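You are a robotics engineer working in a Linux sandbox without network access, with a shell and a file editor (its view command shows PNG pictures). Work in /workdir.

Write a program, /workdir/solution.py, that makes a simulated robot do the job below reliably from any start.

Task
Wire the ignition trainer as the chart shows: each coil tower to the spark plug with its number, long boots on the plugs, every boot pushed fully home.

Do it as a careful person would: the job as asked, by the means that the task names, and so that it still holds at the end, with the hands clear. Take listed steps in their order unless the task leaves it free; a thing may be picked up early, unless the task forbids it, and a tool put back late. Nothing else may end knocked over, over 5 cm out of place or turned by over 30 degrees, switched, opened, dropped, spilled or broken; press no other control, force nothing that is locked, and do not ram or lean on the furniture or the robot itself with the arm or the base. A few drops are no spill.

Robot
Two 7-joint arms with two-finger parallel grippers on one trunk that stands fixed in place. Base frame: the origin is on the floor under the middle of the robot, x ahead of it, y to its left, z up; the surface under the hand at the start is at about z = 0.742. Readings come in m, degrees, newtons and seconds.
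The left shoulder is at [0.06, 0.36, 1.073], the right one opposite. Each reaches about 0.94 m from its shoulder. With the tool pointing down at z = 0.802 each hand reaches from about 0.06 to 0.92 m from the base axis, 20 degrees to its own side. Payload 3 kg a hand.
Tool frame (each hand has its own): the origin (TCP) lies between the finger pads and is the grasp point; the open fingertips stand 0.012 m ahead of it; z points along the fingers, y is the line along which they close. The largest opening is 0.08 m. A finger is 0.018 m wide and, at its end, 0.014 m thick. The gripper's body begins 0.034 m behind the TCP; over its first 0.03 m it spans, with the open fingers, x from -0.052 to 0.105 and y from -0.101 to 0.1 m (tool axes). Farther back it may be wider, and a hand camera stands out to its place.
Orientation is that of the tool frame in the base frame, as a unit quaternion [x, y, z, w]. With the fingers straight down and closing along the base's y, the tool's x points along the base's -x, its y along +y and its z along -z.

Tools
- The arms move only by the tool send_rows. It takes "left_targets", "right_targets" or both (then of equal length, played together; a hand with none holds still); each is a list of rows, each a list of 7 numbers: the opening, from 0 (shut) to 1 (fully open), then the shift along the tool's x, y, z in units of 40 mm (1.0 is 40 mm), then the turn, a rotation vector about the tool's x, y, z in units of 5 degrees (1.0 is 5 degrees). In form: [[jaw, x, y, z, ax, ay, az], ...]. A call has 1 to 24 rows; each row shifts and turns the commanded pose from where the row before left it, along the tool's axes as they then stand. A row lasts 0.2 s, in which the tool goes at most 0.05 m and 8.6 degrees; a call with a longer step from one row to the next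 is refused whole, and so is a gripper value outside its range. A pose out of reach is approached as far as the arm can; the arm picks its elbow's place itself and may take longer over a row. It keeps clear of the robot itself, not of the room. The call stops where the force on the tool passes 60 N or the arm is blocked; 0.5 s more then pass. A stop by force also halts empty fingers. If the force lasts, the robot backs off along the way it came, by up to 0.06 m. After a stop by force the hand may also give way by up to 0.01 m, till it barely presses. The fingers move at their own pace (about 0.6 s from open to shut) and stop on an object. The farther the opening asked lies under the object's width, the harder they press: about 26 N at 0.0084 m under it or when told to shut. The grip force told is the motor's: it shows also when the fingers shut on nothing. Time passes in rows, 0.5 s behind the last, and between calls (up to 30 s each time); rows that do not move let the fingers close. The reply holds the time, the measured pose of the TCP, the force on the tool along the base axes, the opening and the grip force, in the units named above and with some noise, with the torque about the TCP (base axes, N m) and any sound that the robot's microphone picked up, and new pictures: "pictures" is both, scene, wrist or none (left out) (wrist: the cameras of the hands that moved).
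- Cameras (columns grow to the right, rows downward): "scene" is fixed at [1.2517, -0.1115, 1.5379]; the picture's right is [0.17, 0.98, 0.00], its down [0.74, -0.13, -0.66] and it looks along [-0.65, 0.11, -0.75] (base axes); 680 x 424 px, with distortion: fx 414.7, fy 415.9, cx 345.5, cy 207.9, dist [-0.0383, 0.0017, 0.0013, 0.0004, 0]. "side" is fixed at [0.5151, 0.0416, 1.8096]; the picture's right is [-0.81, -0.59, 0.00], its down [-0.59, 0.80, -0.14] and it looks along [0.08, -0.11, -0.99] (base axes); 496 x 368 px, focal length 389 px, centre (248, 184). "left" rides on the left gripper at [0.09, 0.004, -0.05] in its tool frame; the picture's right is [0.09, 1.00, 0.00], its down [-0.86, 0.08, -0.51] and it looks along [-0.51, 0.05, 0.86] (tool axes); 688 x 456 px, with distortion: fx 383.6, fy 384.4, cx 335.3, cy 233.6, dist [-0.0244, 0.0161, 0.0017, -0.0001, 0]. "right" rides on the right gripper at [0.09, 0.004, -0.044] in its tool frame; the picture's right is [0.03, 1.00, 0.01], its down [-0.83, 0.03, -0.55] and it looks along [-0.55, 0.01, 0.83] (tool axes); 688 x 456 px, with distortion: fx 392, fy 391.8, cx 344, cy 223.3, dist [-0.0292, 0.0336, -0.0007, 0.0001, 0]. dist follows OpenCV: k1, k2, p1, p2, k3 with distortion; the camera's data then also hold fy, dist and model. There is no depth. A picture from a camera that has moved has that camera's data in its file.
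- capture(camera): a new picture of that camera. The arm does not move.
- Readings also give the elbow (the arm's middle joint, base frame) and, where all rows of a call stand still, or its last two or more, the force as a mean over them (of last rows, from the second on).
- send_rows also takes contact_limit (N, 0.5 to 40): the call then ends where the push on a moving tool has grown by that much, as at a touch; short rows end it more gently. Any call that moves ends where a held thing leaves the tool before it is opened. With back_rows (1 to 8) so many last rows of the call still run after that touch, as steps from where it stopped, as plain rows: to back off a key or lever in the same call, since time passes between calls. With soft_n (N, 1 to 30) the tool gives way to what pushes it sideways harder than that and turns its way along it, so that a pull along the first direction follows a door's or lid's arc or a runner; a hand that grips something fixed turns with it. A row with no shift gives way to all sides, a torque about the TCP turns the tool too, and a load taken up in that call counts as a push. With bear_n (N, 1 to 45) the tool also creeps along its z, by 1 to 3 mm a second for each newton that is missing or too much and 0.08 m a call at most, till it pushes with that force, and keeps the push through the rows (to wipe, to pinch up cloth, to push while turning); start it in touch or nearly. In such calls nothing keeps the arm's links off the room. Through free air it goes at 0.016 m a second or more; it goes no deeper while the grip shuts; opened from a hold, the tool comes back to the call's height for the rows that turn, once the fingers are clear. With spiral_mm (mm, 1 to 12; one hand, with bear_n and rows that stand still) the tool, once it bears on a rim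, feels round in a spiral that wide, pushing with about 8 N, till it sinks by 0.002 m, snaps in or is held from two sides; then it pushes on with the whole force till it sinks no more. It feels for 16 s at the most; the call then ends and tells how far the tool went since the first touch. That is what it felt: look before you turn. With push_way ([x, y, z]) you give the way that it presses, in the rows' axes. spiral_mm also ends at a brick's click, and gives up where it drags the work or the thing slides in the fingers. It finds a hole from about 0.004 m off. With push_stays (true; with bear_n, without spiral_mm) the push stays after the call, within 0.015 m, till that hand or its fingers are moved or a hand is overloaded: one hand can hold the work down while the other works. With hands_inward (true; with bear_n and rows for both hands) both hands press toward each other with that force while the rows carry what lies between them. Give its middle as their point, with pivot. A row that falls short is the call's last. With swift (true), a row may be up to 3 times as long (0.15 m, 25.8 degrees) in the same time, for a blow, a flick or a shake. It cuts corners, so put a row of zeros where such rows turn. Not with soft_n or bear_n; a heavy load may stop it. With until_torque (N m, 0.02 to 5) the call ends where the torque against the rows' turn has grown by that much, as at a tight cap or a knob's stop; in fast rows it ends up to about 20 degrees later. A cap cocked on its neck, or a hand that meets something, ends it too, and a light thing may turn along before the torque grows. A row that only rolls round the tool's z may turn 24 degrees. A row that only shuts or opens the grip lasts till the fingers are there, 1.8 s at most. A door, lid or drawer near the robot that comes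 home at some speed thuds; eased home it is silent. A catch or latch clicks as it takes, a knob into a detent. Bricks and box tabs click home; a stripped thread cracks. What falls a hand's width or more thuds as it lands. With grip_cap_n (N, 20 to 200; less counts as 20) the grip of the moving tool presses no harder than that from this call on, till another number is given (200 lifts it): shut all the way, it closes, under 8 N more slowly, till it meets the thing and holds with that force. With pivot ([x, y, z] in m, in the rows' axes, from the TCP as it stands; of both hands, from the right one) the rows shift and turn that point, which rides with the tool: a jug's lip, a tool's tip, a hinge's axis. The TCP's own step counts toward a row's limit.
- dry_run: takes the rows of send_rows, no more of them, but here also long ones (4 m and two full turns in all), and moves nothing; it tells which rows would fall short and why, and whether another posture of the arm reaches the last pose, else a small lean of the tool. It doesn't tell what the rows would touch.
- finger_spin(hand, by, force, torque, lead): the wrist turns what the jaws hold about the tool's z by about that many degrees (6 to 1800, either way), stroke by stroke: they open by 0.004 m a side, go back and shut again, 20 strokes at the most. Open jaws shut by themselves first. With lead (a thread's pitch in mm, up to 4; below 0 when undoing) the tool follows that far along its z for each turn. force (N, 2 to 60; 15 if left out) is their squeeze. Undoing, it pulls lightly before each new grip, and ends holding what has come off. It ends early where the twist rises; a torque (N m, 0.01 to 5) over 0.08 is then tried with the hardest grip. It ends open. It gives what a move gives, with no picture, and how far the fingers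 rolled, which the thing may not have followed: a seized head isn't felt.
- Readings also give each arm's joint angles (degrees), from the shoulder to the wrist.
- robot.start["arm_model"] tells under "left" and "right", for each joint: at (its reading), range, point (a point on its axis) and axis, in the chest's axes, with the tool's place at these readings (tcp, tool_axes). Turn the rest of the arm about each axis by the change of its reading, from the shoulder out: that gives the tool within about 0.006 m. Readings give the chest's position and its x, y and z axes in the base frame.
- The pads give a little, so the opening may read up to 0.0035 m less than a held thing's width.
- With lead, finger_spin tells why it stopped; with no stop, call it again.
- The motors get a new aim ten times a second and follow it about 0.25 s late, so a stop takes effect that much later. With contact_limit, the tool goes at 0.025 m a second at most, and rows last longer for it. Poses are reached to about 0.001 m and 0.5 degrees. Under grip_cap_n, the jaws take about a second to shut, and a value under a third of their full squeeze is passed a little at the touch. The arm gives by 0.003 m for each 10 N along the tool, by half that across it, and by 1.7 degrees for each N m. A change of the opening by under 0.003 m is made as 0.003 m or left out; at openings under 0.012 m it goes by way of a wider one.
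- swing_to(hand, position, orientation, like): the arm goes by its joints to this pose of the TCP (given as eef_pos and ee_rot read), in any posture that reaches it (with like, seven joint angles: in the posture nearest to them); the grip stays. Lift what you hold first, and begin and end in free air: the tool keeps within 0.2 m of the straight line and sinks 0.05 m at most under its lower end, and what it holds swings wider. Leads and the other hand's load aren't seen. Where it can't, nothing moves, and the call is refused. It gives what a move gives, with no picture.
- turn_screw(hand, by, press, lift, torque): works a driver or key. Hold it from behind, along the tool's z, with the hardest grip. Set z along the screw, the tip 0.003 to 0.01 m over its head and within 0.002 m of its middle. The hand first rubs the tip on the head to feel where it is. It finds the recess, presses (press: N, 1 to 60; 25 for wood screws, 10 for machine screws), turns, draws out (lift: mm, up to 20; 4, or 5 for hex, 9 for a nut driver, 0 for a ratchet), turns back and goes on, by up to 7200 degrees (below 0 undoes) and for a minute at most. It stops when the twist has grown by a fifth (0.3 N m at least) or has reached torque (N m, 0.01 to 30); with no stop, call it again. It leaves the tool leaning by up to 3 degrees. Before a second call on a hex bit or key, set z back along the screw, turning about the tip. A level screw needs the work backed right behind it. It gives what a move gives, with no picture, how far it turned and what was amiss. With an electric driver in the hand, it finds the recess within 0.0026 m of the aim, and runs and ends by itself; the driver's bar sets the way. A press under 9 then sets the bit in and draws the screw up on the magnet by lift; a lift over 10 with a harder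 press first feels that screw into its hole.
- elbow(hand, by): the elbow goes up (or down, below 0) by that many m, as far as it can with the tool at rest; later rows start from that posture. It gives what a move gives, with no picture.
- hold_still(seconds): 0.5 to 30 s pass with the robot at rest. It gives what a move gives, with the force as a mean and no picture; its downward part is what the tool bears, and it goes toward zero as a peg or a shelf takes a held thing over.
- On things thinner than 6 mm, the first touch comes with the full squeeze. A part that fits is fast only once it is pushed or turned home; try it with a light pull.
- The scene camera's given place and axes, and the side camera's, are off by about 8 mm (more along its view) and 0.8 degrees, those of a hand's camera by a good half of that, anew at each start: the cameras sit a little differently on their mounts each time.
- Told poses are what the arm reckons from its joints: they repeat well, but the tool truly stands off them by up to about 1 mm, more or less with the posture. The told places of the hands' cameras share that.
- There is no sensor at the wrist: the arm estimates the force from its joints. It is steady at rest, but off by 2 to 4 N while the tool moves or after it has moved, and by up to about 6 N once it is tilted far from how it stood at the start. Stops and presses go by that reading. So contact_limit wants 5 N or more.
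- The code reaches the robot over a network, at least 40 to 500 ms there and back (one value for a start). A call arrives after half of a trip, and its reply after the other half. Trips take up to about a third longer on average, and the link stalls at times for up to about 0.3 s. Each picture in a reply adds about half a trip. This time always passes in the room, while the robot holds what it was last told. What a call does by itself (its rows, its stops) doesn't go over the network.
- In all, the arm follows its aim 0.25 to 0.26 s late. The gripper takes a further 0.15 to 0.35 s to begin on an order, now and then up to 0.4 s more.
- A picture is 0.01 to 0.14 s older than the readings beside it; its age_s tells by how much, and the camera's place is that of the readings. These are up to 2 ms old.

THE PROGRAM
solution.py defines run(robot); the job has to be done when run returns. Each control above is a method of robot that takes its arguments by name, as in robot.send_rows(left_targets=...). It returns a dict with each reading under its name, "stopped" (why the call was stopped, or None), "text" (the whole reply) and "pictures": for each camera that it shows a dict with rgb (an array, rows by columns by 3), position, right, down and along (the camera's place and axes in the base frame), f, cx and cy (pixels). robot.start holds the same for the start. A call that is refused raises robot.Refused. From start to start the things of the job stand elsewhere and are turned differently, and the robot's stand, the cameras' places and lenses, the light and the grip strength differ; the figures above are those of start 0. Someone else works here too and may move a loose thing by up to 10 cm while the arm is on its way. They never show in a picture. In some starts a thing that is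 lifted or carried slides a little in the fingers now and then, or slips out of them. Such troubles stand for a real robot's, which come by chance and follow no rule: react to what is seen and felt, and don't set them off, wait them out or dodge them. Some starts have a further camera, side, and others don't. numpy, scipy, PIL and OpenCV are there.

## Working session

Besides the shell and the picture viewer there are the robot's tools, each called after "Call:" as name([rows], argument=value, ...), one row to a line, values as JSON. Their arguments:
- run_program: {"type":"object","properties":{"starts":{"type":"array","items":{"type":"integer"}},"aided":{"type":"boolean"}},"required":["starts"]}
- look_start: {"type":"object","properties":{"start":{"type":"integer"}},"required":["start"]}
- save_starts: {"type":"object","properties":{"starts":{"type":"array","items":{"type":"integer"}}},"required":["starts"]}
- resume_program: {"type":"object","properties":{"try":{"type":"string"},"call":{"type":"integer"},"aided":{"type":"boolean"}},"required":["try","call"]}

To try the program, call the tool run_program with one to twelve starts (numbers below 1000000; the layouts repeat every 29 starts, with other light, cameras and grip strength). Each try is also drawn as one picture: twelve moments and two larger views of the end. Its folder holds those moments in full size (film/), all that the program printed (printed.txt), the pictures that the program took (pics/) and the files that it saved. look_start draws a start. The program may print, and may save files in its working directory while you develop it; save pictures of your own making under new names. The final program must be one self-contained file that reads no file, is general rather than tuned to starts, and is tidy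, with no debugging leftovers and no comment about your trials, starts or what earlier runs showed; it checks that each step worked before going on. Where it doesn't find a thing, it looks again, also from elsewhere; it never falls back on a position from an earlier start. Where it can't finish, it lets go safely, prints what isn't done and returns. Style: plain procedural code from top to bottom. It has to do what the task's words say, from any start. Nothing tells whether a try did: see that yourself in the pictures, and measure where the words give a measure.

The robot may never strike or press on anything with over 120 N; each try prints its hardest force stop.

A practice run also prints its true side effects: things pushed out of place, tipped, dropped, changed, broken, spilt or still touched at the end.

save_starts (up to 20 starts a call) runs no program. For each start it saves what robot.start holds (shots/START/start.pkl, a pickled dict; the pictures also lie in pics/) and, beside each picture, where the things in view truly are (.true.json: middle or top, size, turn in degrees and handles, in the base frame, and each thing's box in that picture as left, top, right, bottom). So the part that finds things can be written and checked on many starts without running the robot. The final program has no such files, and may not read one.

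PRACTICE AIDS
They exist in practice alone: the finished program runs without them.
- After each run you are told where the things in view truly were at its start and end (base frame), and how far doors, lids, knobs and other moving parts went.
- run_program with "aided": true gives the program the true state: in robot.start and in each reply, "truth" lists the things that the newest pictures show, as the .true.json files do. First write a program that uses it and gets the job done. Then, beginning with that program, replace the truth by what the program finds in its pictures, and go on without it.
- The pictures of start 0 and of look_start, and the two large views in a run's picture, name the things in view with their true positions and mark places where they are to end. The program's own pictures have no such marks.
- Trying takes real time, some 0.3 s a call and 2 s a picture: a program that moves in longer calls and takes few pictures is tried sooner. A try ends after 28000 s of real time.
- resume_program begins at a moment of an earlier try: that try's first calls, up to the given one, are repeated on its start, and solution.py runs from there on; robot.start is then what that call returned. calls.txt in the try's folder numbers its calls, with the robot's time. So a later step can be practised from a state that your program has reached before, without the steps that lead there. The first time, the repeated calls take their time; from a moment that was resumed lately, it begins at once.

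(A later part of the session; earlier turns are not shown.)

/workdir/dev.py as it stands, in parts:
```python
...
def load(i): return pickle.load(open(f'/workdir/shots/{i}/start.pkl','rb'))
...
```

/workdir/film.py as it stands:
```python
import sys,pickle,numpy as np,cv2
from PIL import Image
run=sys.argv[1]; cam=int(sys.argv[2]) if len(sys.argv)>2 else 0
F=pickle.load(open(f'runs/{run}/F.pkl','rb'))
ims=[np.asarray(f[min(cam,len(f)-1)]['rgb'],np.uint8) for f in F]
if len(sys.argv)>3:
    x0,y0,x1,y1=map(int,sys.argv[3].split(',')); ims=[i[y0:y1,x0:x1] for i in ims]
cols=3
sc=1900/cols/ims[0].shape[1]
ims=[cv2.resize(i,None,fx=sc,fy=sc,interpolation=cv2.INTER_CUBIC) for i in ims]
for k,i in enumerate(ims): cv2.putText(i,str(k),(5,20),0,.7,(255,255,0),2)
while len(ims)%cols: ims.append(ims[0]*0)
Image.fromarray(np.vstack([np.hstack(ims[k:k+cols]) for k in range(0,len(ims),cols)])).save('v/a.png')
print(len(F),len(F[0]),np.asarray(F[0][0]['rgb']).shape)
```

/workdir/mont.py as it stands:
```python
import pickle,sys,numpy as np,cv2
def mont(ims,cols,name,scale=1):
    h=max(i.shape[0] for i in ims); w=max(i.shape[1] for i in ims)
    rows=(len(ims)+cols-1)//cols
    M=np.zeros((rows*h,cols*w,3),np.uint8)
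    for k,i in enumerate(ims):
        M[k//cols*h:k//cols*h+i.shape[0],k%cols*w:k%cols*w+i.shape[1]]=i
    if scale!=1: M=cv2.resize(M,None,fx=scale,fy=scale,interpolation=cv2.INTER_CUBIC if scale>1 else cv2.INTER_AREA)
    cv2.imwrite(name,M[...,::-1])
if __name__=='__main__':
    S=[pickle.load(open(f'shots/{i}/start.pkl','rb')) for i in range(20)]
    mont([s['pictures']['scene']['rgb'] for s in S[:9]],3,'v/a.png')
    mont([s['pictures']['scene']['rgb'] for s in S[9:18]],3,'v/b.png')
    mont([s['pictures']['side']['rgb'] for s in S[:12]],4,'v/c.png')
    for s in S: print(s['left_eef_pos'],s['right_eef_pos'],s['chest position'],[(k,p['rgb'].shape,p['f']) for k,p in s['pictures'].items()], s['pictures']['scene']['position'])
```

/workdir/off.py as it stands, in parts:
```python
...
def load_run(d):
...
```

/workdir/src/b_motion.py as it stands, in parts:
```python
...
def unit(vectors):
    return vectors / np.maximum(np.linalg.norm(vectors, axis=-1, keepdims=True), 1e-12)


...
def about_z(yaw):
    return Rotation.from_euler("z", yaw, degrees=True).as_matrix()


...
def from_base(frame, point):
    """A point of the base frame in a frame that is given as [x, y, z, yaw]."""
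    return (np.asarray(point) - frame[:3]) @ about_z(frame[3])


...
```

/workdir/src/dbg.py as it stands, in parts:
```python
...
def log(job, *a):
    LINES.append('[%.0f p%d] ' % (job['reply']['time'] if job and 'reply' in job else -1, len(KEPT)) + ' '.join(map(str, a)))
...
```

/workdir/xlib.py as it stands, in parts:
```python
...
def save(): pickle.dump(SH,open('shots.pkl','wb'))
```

View /workdir/v/b.png

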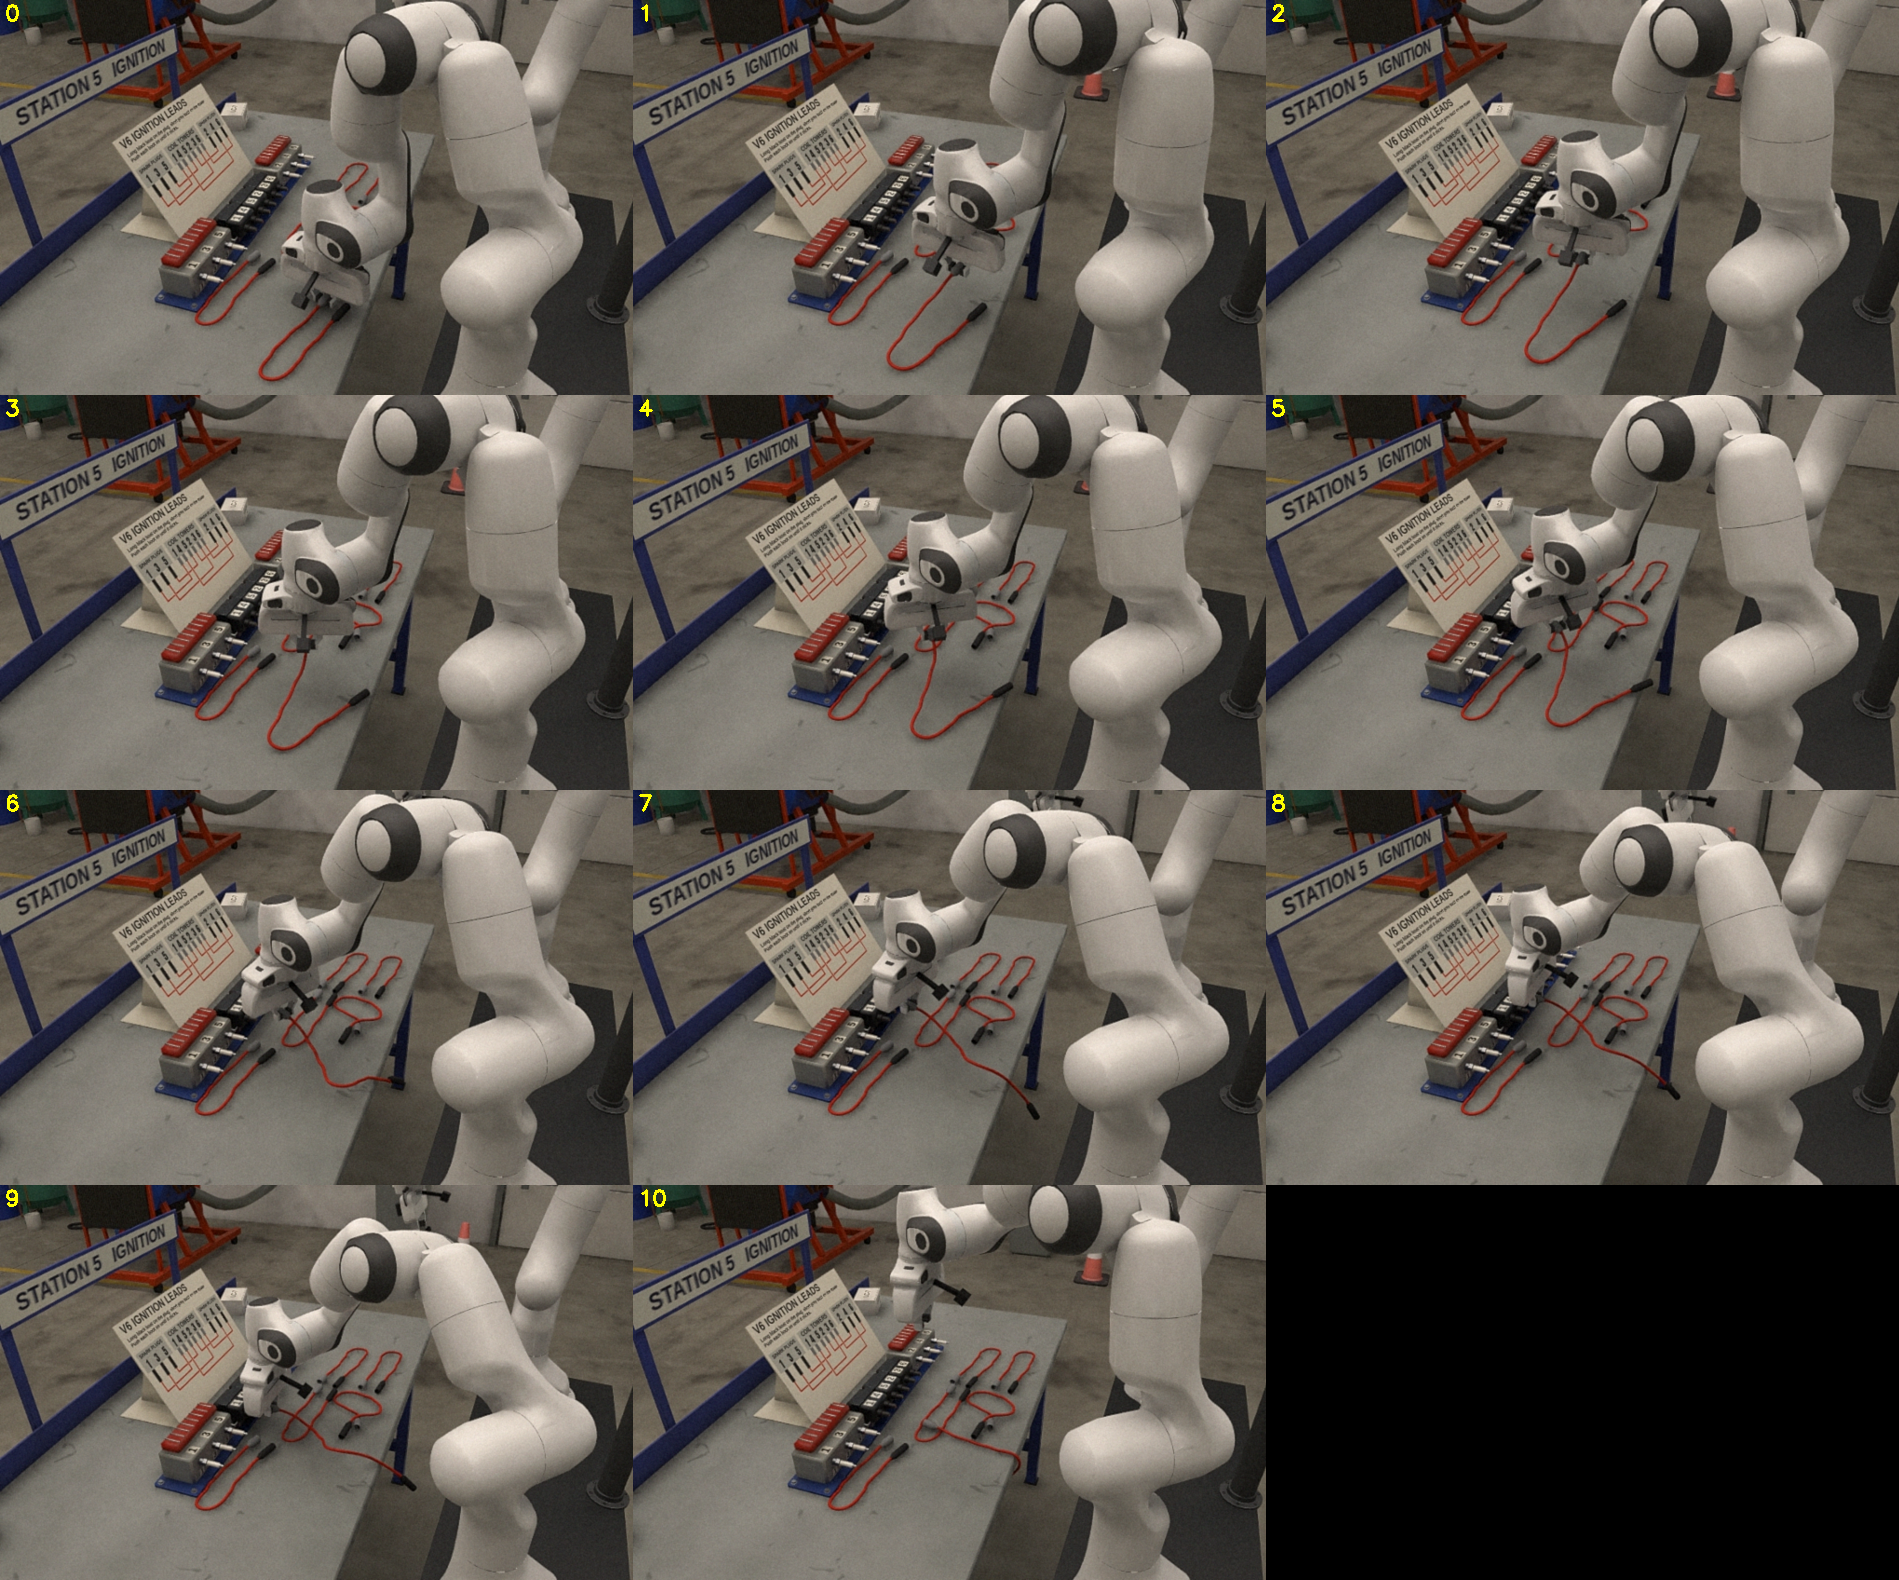

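View /workdir/v/a.png

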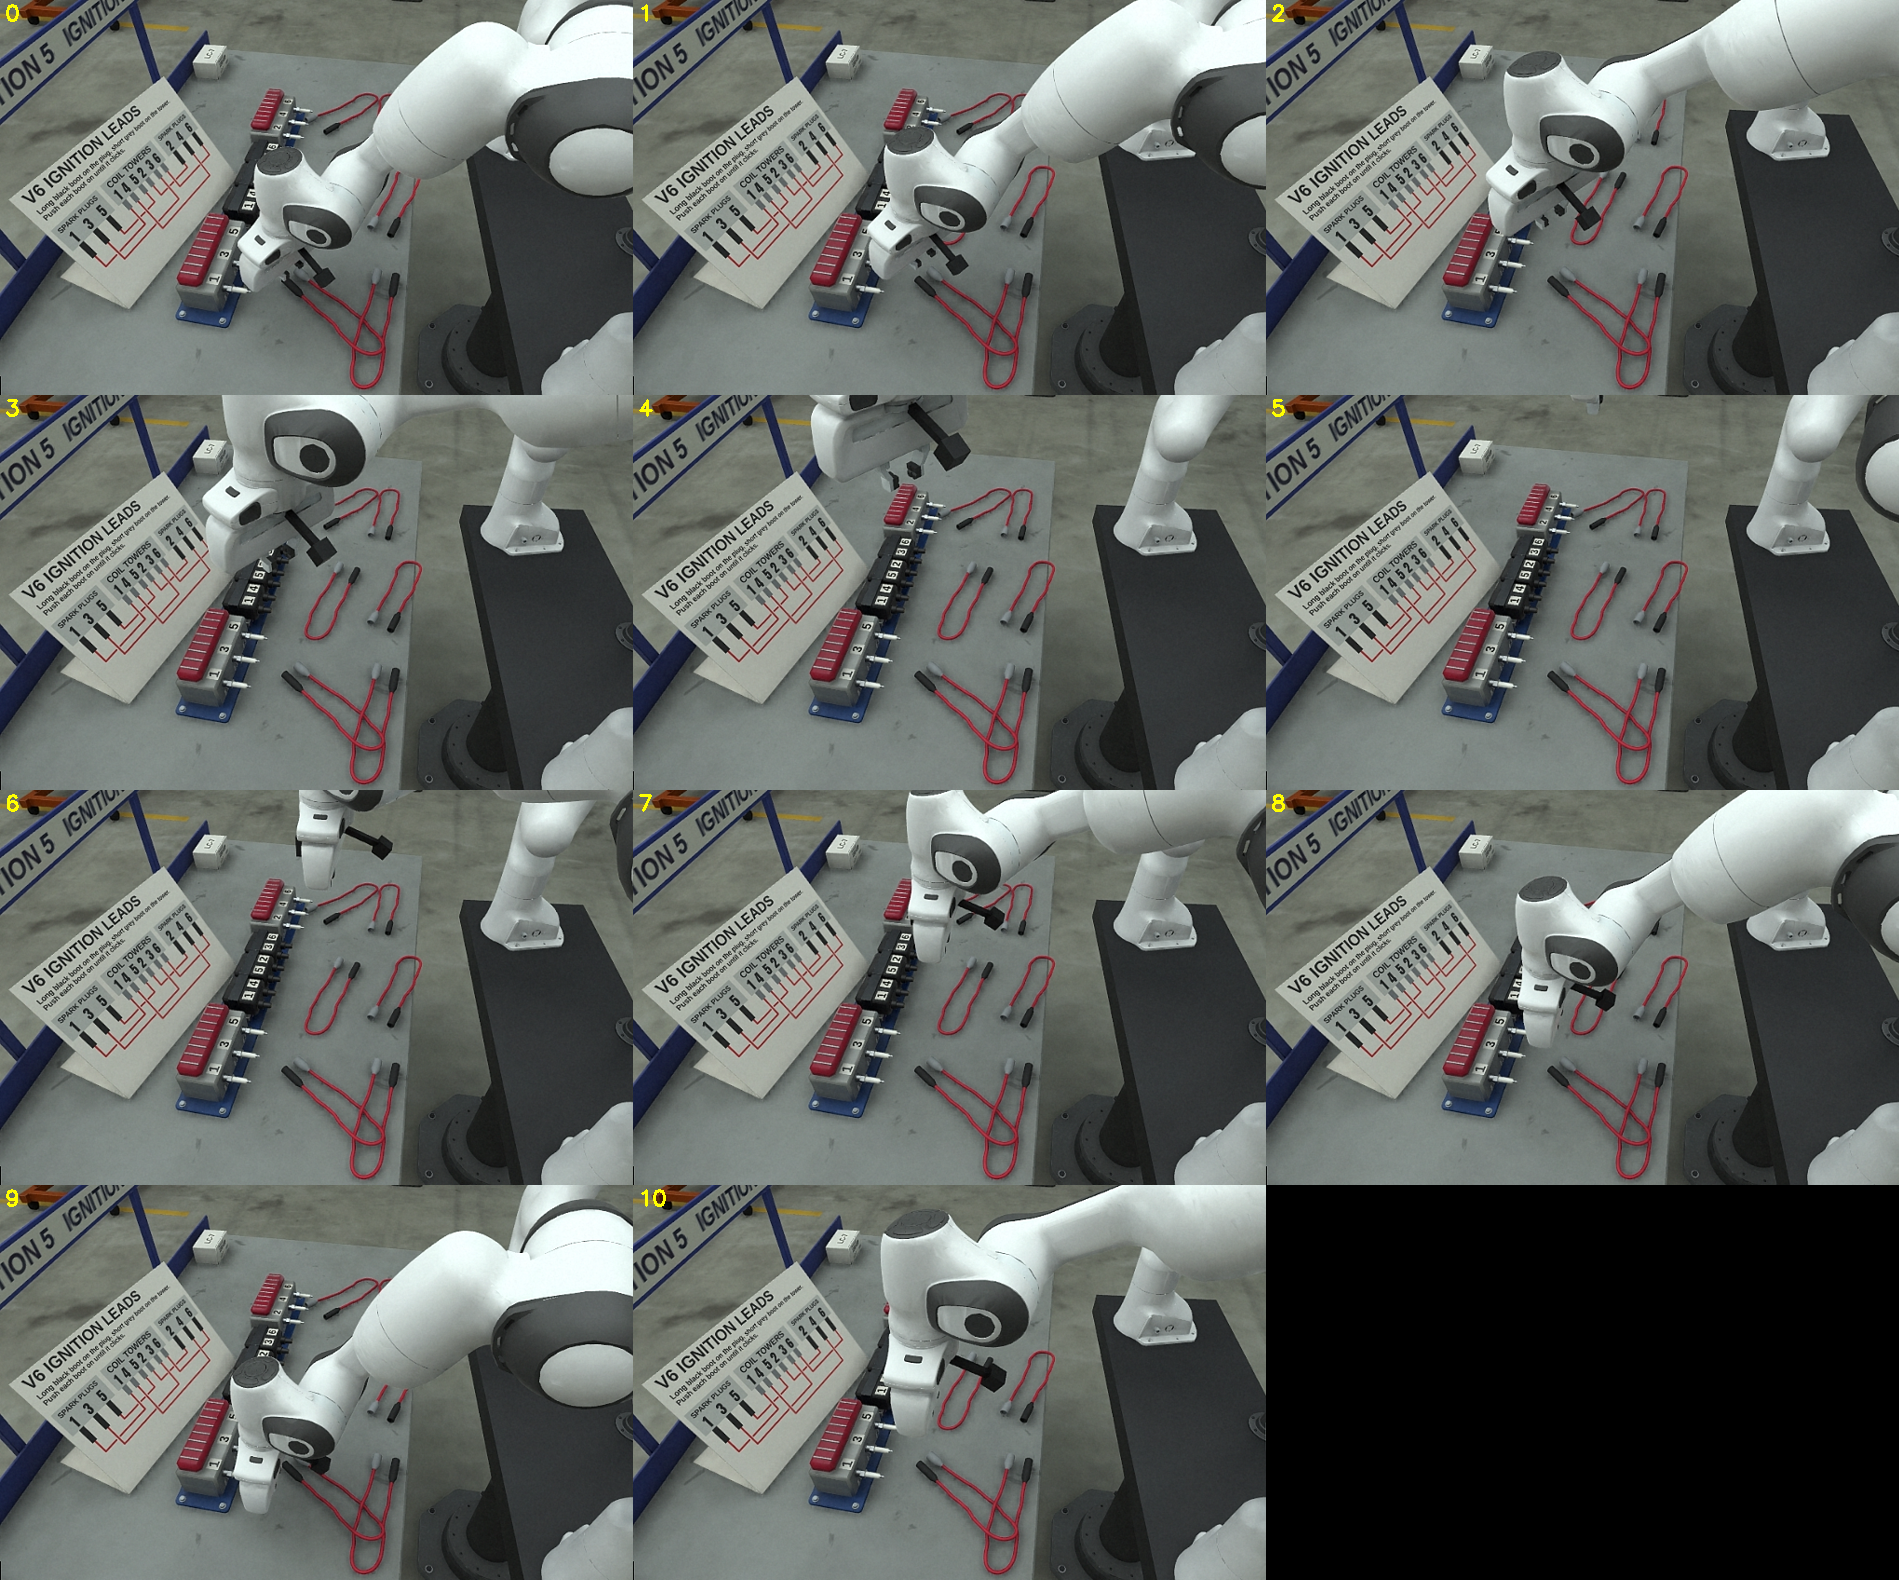

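```bash
cd /workdir && for s in 12 4 8 6; do echo == $s; grep -v film runs/010_start$s/log.txt | cut -c1-220 | tail -6; done; python film.py 010_start6 0 150,0,520,424 && cp v/a.png v/b.png && python film.py 010_start8 0 150,0,520,424
python - <<'E'
from PIL import Image
for n in 'ab':
    i=Image.open(f'/workdir/v/{n}.png'); i.resize((i.width*6//10,i.height*6//10)).save(f'/workdir/v/{n}.png')
E
```

```text
== 12
[43 p10] fit [10, 12, 10, 9, 9, 9, 9, 10, 9, 9] [0.1516 0.4071 0.6474] [ 0.6546 -0.0798  0.7403 -5.5518 -0.0007  0.0001  0.0159  0.0415  0.169  -0.7232  0.0004 -0.0038  0.003   0.1546 -0.081   0.6141]
[43 p10] fit [10, 12, 10, 9, 9, 9, 9, 10, 9, 9] [0.173  0.39   0.7113] [ 0.6545 -0.0798  0.7404 -5.5408 -0.0008  0.0001  0.0158  0.0419  0.1769 -0.7285  0.0004 -0.0037  0.003   0.1577 -0.0713  0.6072]
[55 p14] survey 4 -28,2:0.9 -23,3:0.9 g27 m27 | -9,-31:0.8 -2,-34:0.8 g27 m27 | -24,-31:0.9 -19,-29:0.9 g27 m27 | -16,-5:0.9 -11,-8:0.9 g26 m26 | -29,24:0.9 -25,22:1.0 g25 m22 | -11,27:0.9 -11,23:0.9 g24 m16
[67 p15] boot again (-106.6 266.4 10.7 325 -2) (-106.4 266.5 10.4 324 -1) 0.97 0.88
[71 p15]     left (-82.6 250.3 31.6 -36 0 0) F [1. 3. 4.] gap 0.0262 {'contact_limit': 8} stopped in row 3 (left hand): the force on the tool changed by as much as was asked; the commanded pose now lies on the row's line
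[111 p15]     left (-120.3 300.0 20.8 -0 0 0) F [1. 4. 0.] gap 0.0263 {'contact_limit': 8}  
== 4
[40 p10] fit [12, 12, 11, 10, 9, 9, 10, 10, 9, 8] [0.1736 0.492  0.9835] [ 0.6065 -0.0088  0.744   4.5302 -0.0022  0.005   0.0104 -0.0793  0.3108  0.0225 -0.0018 -0.0011  0.0113  0.0928 -0.2775  0.1782]
[50 p14] survey 4 -23,26:1.0 -18,21:0.8 g27 m27 | -26,2:1.0 -20,7:0.8 g27 m27 | -15,4:0.9 -11,0:0.7 g24 m14 | -6,21:0.9 -2,18:0.7 g23 m23 | -26,-32:0.9 -23,-30:0.8 g18 m10 | -18,-36:0.9 -20,-40:0.0 g0 m0
[61 p15] boot again (-175.5 -359.7 25.3 52 -17) (-175.6 -359.7 25.4 52 -17) 1.03 0.93
[65 p15]     right (-158.8 -338.3 20.5 52 -17 -0) F [-0.  1.  2.] gap 0.0263 {'contact_limit': 8}  
[66 p15] shut depth 3.2 (3.0) squeeze 0.8 32.2
[99 p15]     right (-119.9 -299.7 19.8 0 0 0) F [ 1. -0. -1.] gap 0.0162 {'contact_limit': 8}  
== 8
[39 p10] fit [11, 12, 11, 10, 9, 8, 9, 10, 9, 8] [0.2165 0.6829 1.3633] [ 0.6443 -0.1658  0.747   2.5385 -0.0011  0.0013 -0.0072 -0.3004  0.172   0.3434 -0.0003 -0.0046 -0.0002  0.2682  0.0582  0.3451]
[49 p14] survey 4 -28,24:0.9 -21,22:0.9 g28 m28 | -15,-1:0.9 -11,-8:0.8 g27 m27 | -28,-29:0.9 -26,-26:1.0 g25 m16 | -29,-3:0.8 -27,-1:0.9 g24 m10 | -3,25:0.8 -1,21:0.8 g24 m24 | -10,-30:0.9 -7,-31:0.8 g24 m16
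[61 p15] boot again (-102.0 -304.1 9.4 65 -0) (-102.2 -304.6 9.3 65 -1) 0.98 0.89
[64 p15]     right (-90.6 -279.3 20.5 65 0 -0) F [ 0. -0.  0.] gap 0.0258 {'contact_limit': 8} stopped in row 3 (right hand): the force on the tool changed by as much as was asked; the commanded pose now lies on the row'
[66 p15] shut depth 12.0 (5.5) squeeze 1.2 48.8
[96 p15]     right (-121.1 -299.9 20.7 -0 -0 0) F [ 2. -1.  1.] gap 0.0158 {'contact_limit': 8}  
== 6
[55 p14] survey 4 -27,9:0.9 -24,10:1.0 g26 m15 | -14,-27:0.9 -10,-24:0.9 g26 m26 | -28,-23:0.9 -17,-19:1.0 g25 m25 | -19,-2:0.9 -14,-1:0.9 g25 m25 | -10,29:0.9 -5,28:0.9 g24 m3 | -21,32:0.9 -18,27:0.9 g24 m3
[69 p15] boot again (-182.1 270.2 10.7 234 -1) (-182.1 270.5 10.9 234 -2) 1.03 0.94
[73 p15]     left (-197.3 250.3 14.0 -125 0 -0) F [0. 1. 0.] gap 0.0277 {'contact_limit': 8}  
[75 p15] shut depth 4.5 (4.5) squeeze 0.1 27.0
[116 p15]     left (-89.2 65.0 19.6 0 -0 0) F [-0. -0. -1.] gap 0.0189 {'contact_limit': 8}  
[122 p15]     left (-89.9 64.6 300.3 0 -0 0) F [-1.  3. -2.] gap 0.0298 {}  HEARD thud
11 2 (424, 680, 3)
11 2 (424, 680, 3)
```

View /workdir/v/b.png

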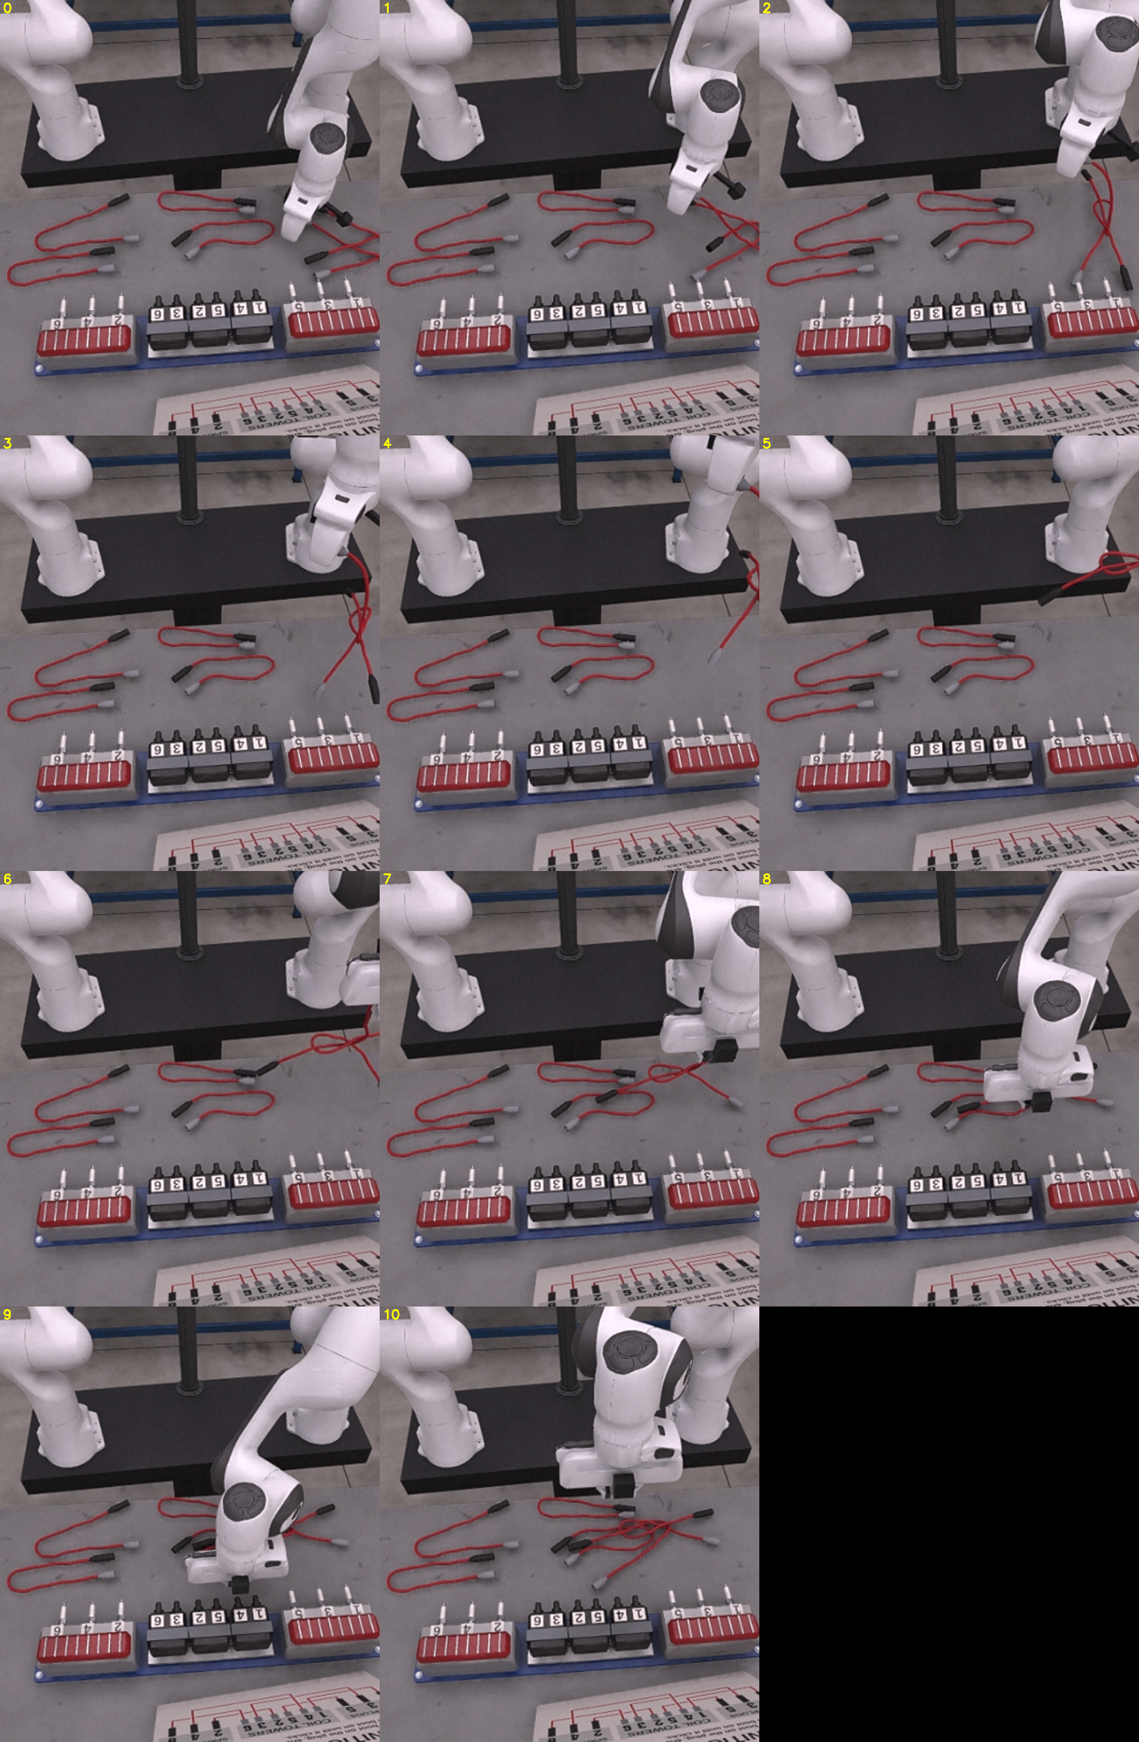

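View /workdir/v/a.png

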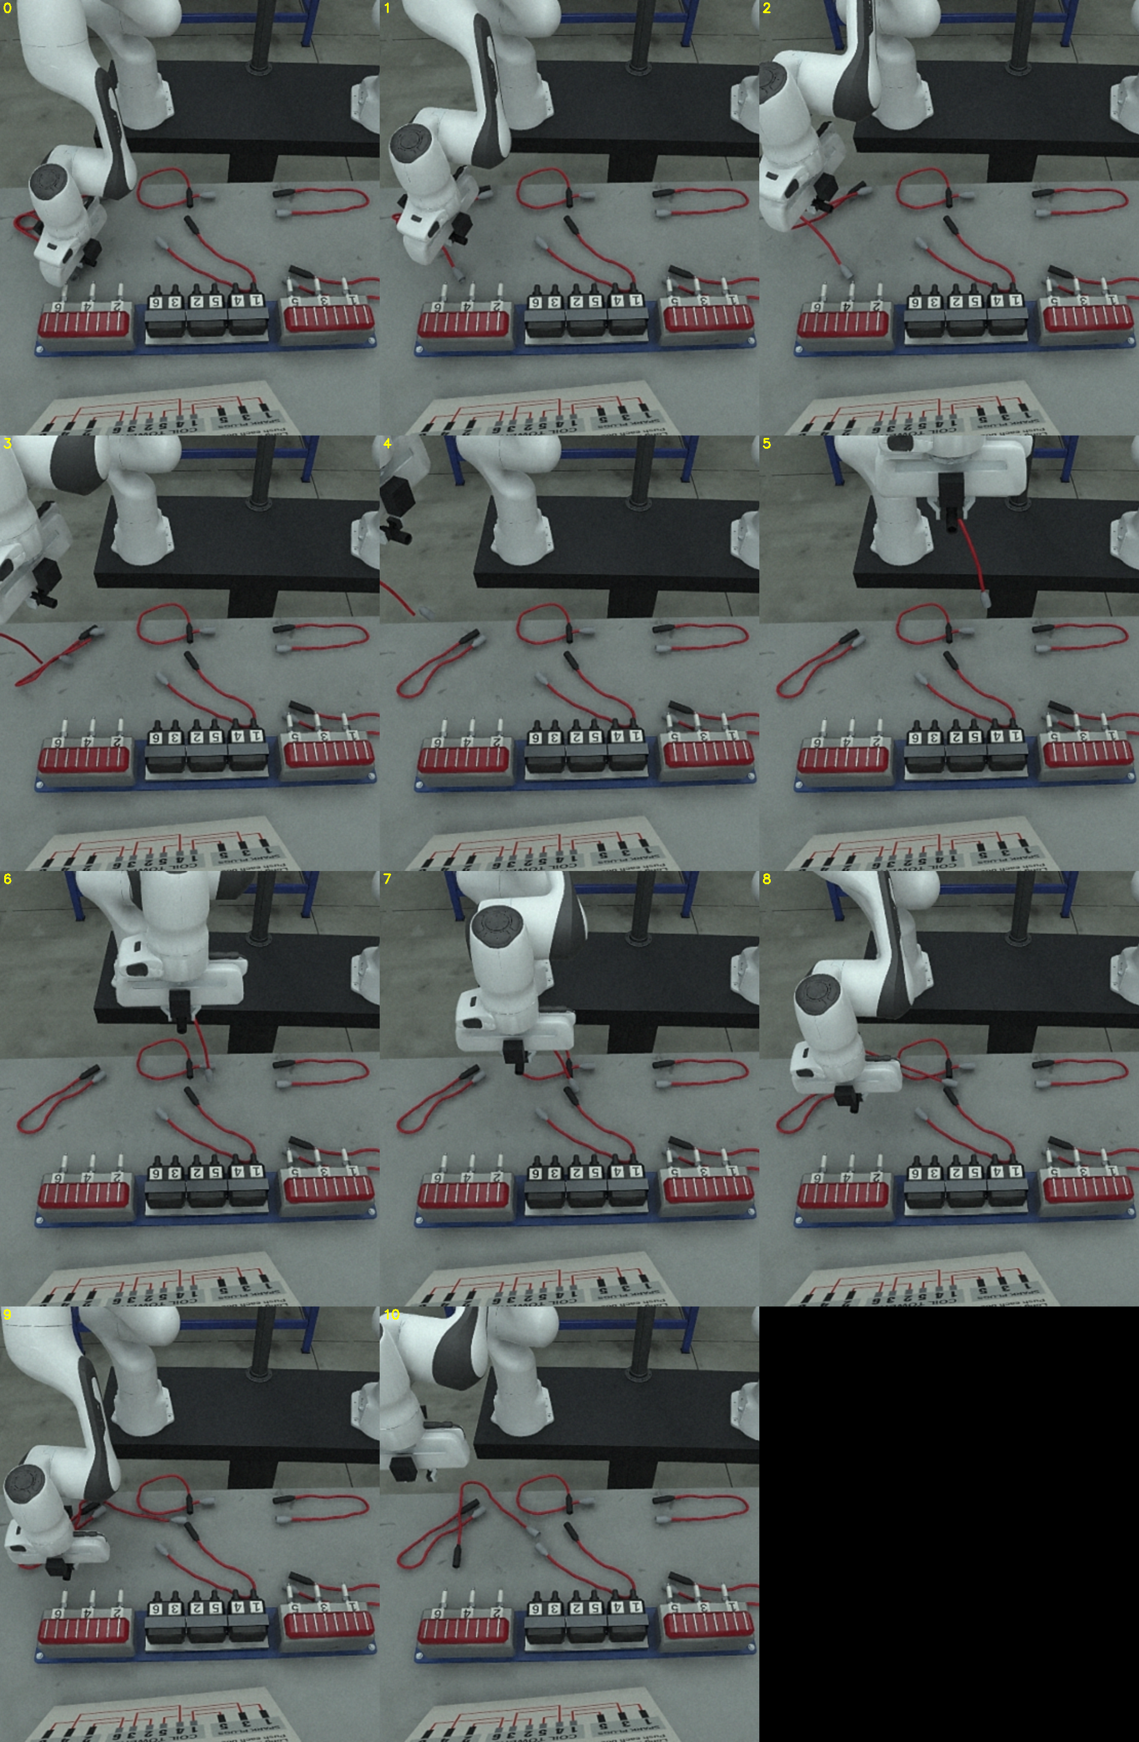

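```bash
cd /workdir && cat off.py && python - <<'E'
import pickle,numpy as np
from PIL import Image
ims=[]
for s,fr in((9,(5,6)),(4,(5,6))):
    F=pickle.load(open(f'runs/010_start{s}/F.pkl','rb'))
    print(s,len(F[0]),F[0][0].keys())
    for k in fr:
        row=[np.pad(np.asarray(p['rgb'],np.uint8),((0,440-p['rgb'].shape[0]),(0,700-p['rgb'].shape[1]),(0,0))) for p in F[k]]
        if len(row)<2: row.append(row[0]*0)
        ims.append(np.hstack(row))
Image.fromarray(np.vstack(ims)).save('v/a.png')
E
```

```text
"""offline helpers"""
import pickle,glob,os,sys,time
import numpy as np
from mont import mont
def build(*names):
    g={}
    for n in names:
        exec(compile(open(f'/workdir/src/{n}.py').read(),f'/workdir/src/{n}.py','exec'),g)
    return g
ALL=['a_head','dbg']+sorted(os.path.basename(f)[:-3] for f in glob.glob('/workdir/src/[b-s]_*.py'))
G=build(*ALL)
globals().update({k:v for k,v in G.items() if not k.startswith('__')})
def load_run(d):
    K,E=pickle.load(open(f'/workdir/runs/{d}/kept.pkl','rb'))
    for k in K:
        if k['rgb'].ndim<3: k['rgb']=cv2.imdecode(k['rgb'],1)
    def fix(b): b['kind']=LONG if b['kind']['length']>.05 else SHORT
    for e in E:
        for l in e.get('leads',[]):
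            for b in l['boots']: fix(b)
    return K,E
def views_of(K,e,ids=None):
    j=e['job']
    return [placed(dict(K[i],rgb=K[i]['rgb'].astype(np.float32)),j['frame'],j['errors']) for i in (ids if ids is not None else e['ids'])]
RUNS=['007_start17','007_start0']+[f'008_start{i}' for i in (1,2,4,5,6,7,8,19)]
import cv2
COL=[(255,255,0),(0,255,0),(0,255,255),(255,0,255),(60,60,255),(255,255,255),(255,128,0),(0,0,0)]
def draw(v,leads,boots=()):
    im=np.clip(v['rgb']*150/np.median(v['rgb']),0,255).astype(np.uint8).copy()
    for l,c in zip(leads,COL):
        cv2.polylines(im,[(project(v,l['cable'])*8).astype(np.int32)],False,c,1,cv2.LINE_AA,3)
        for b in l['boots']:
            cv2.polylines(im,[(project(v,boot_point(b,np.array([0,b['kind']['length']])))*8).astype(np.int32)],False,c,2,cv2.LINE_AA,3)
    for b in boots:
        cv2.polylines(im,[(project(v,boot_point(b,np.array([0,b['kind']['length']])))*8).astype(np.int32)],False,(0,0,0),1,cv2.LINE_AA,3)
    return im
def desc(leads):
    return ' '.join('%.0f/%.0f/%.0f/z%.0f'%(l['gain'],l['margin'],1000*np.linalg.norm(np.diff(l['cable'],axis=0),axis=1).sum(),1000*l['cable'][:,2].max()) for l in leads)
9 2 dict_keys(['position', 'right', 'down', 'along', 'f', 'cx', 'cy', 'fy', 'dist', 'model', 'age_s', 'rgb'])
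4 2 dict_keys(['position', 'right', 'down', 'along', 'f', 'cx', 'cy', 'fy', 'dist', 'model', 'age_s', 'rgb'])
```

View /workdir/v/a.png

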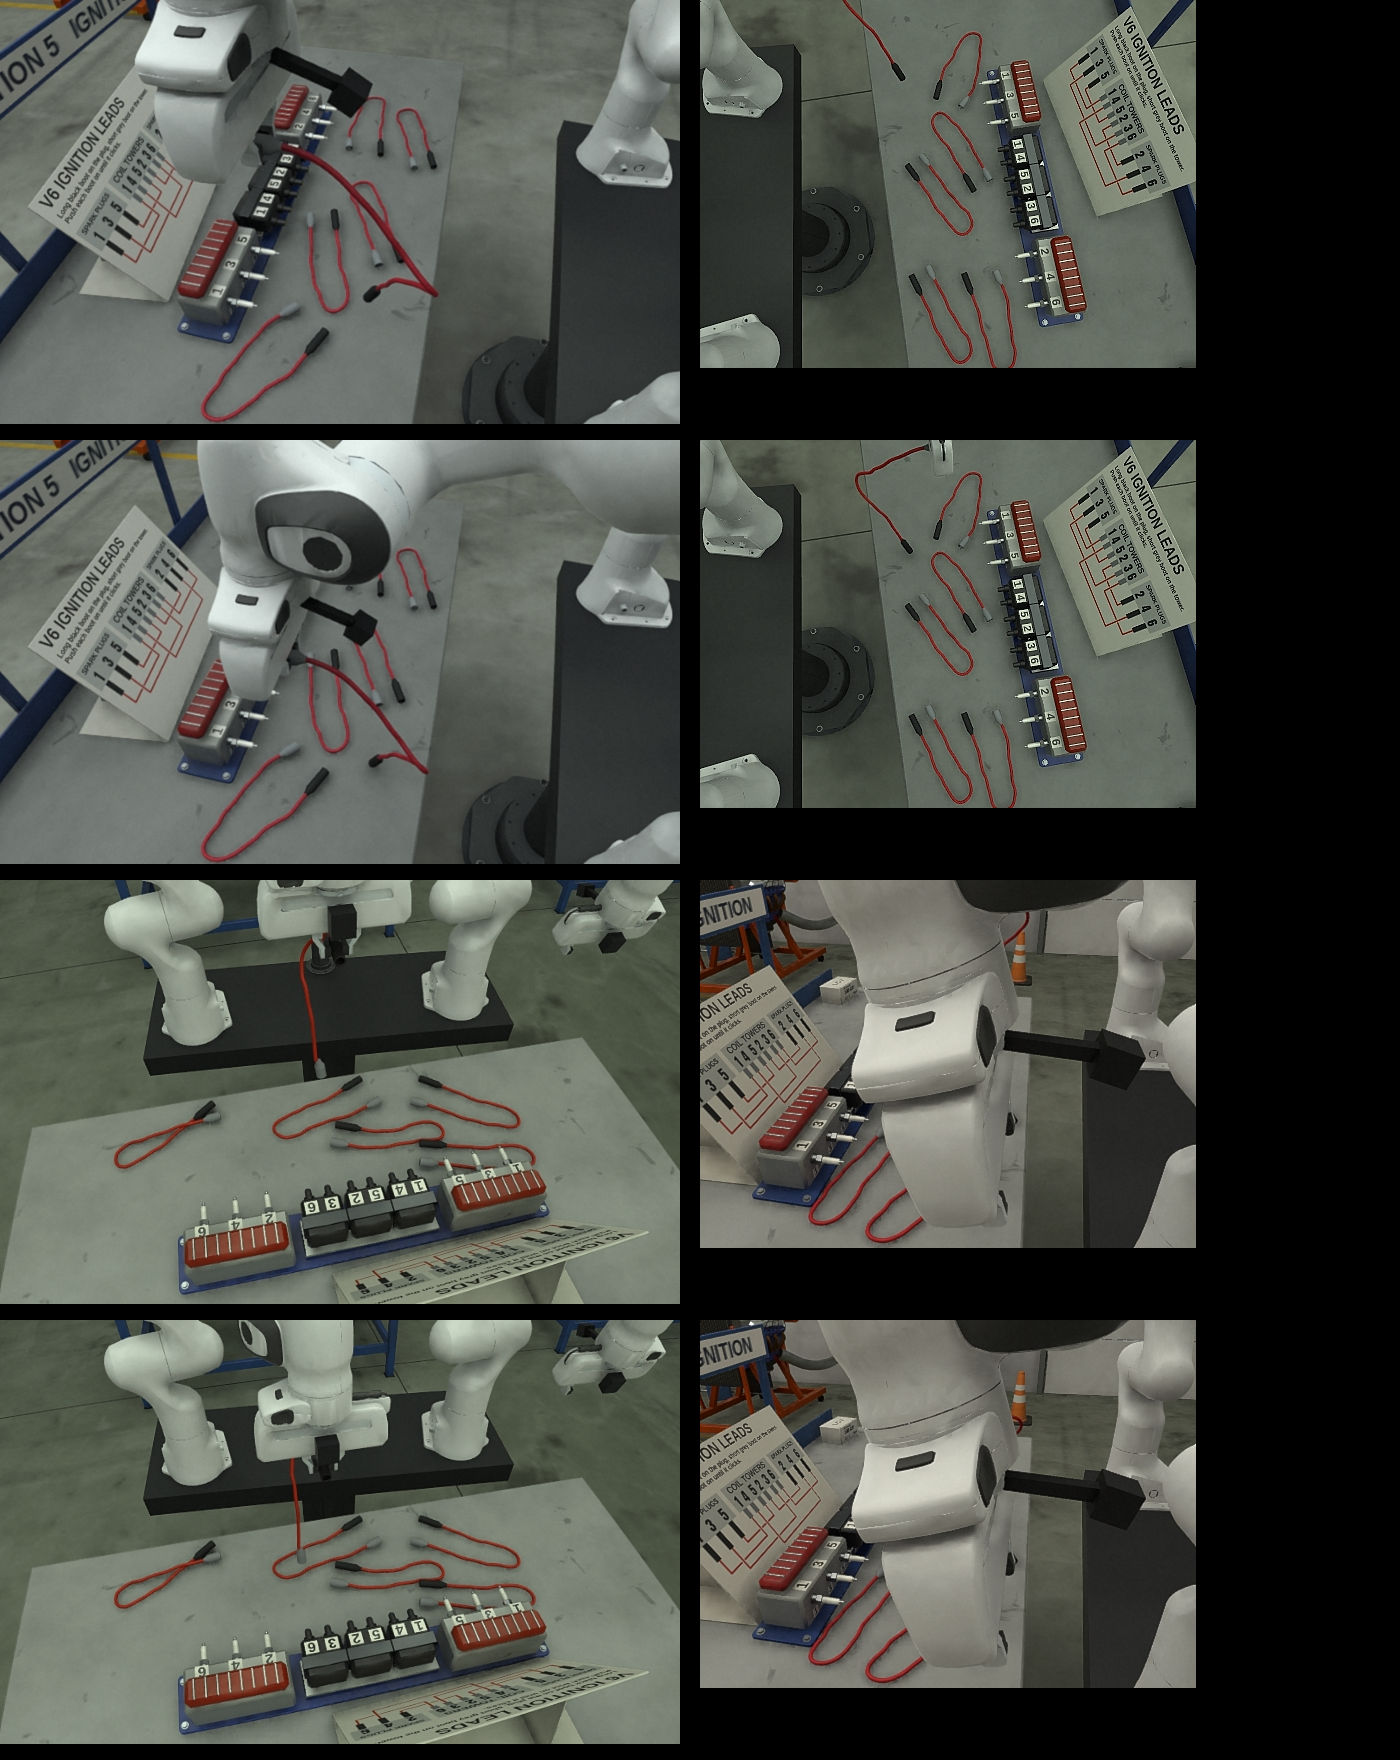

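```bash
cd /workdir && cat > /tmp/t.py <<'E'
import sys; sys.path.insert(0,'/workdir')
from off import *
import re
def rays(s,obs):
    F=pickle.load(open(f'runs/010_start{s}/F.pkl','rb')); K,E=load_run(f'010_start{s}'); fr=E[0]['job']['frame']
    P={int(m[0]):np.array(m[1].split()[:3],float)/1000 for m in re.findall(r'film (\d+) \(([^)]*)\)',open(f'runs/010_start{s}/log.txt').read())}
    A=0;b=0
    for k,c,u,v in obs:
        p=F[k][c]; d=unit(np.array(p['right'])*(u-p['cx'])/p['f']+np.array(p['down'])*(v-p['cy'])/p['f']+p['along'])@about_z(fr[3]); o=from_base(fr,p['position'])-P[k]
        M=np.eye(3)-np.outer(d,d); A=A+M; b=b+M@o
    return np.linalg.solve(A,b)
print('9 boot',rays(9,[(5,0,371,293),(5,1,199,73)]),rays(9,[(6,0,376,321),(6,1,207,106)]))
print('9 apex',rays(9,[(6,0,427,332),(6,1,157,42)]))
print('4 boot',rays(4,[(5,0,320,189),(6,0,301,237)]))
s=370/380
print('8 boot',rays(8,[(5,0,150+(986-760)*s,(600-435)*s),(6,0,150+209*s,(1075-871)*s)]))
E
python /tmp/t.py; python -c "import mujoco" ; python -c "import numba"; which gcc g++ clang
```

```text
9 boot [-0.1075 -0.0624 -0.3179] [-0.1094 -0.0591 -0.3101]
9 apex [-0.1934  0.0366 -0.1308]
4 boot [ 0.0343 -0.0381 -0.2203]
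8 boot [-0.0534  0.063  -0.2476]Traceback (most recent call last):
  File "<string>", line 1, in <module>
    import numba
ModuleNotFoundError: No module named 'numba'
which: no gcc in (/usr/local/sbin:/usr/local/bin:/usr/sbin:/usr/bin:/sbin:/bin)
which: no g++ in (/usr/local/sbin:/usr/local/bin:/usr/sbin:/usr/bin:/sbin:/bin)
which: no clang in (/usr/local/sbin:/usr/local/bin:/usr/sbin:/usr/bin:/sbin:/bin)
```

```bash
cd /workdir && python -c "import mujoco; print(mujoco.__version__)"; python - <<'E'
import sys; sys.path.insert(0,'/workdir')
from off import *
from PIL import Image
# rest shapes, in the frame of the long boot
im=np.full((900,1800,3),255,np.uint8); n=0
for s in (9,12,19,8,4,6):
    K,E=load_run(f'010_start{s}')
    for l in E[0]['leads']:
        b=l['boots'][0]['pose']; c=(l['cable']-b[:3])@about_z(b[3])
        o=np.array([100+200*(n%9),20+220*(n//9)]); n+=1
        p=(o+np.c_[-c[:,1],-c[:,0]]*900).astype(np.int32)
        cv2.polylines(im,[p],False,(200,0,0),2); cv2.circle(im,tuple(map(int,p[0])),5,(0,0,0),-1); cv2.putText(im,'%d %.0f,%.0f'%(s,b[0]*100,b[1]*100),tuple(map(int,o+[-90,190])),0,.45,(0,0,255),1)
Image.fromarray(im).save('v/a.png')
E
```

```text
3.10.0
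```

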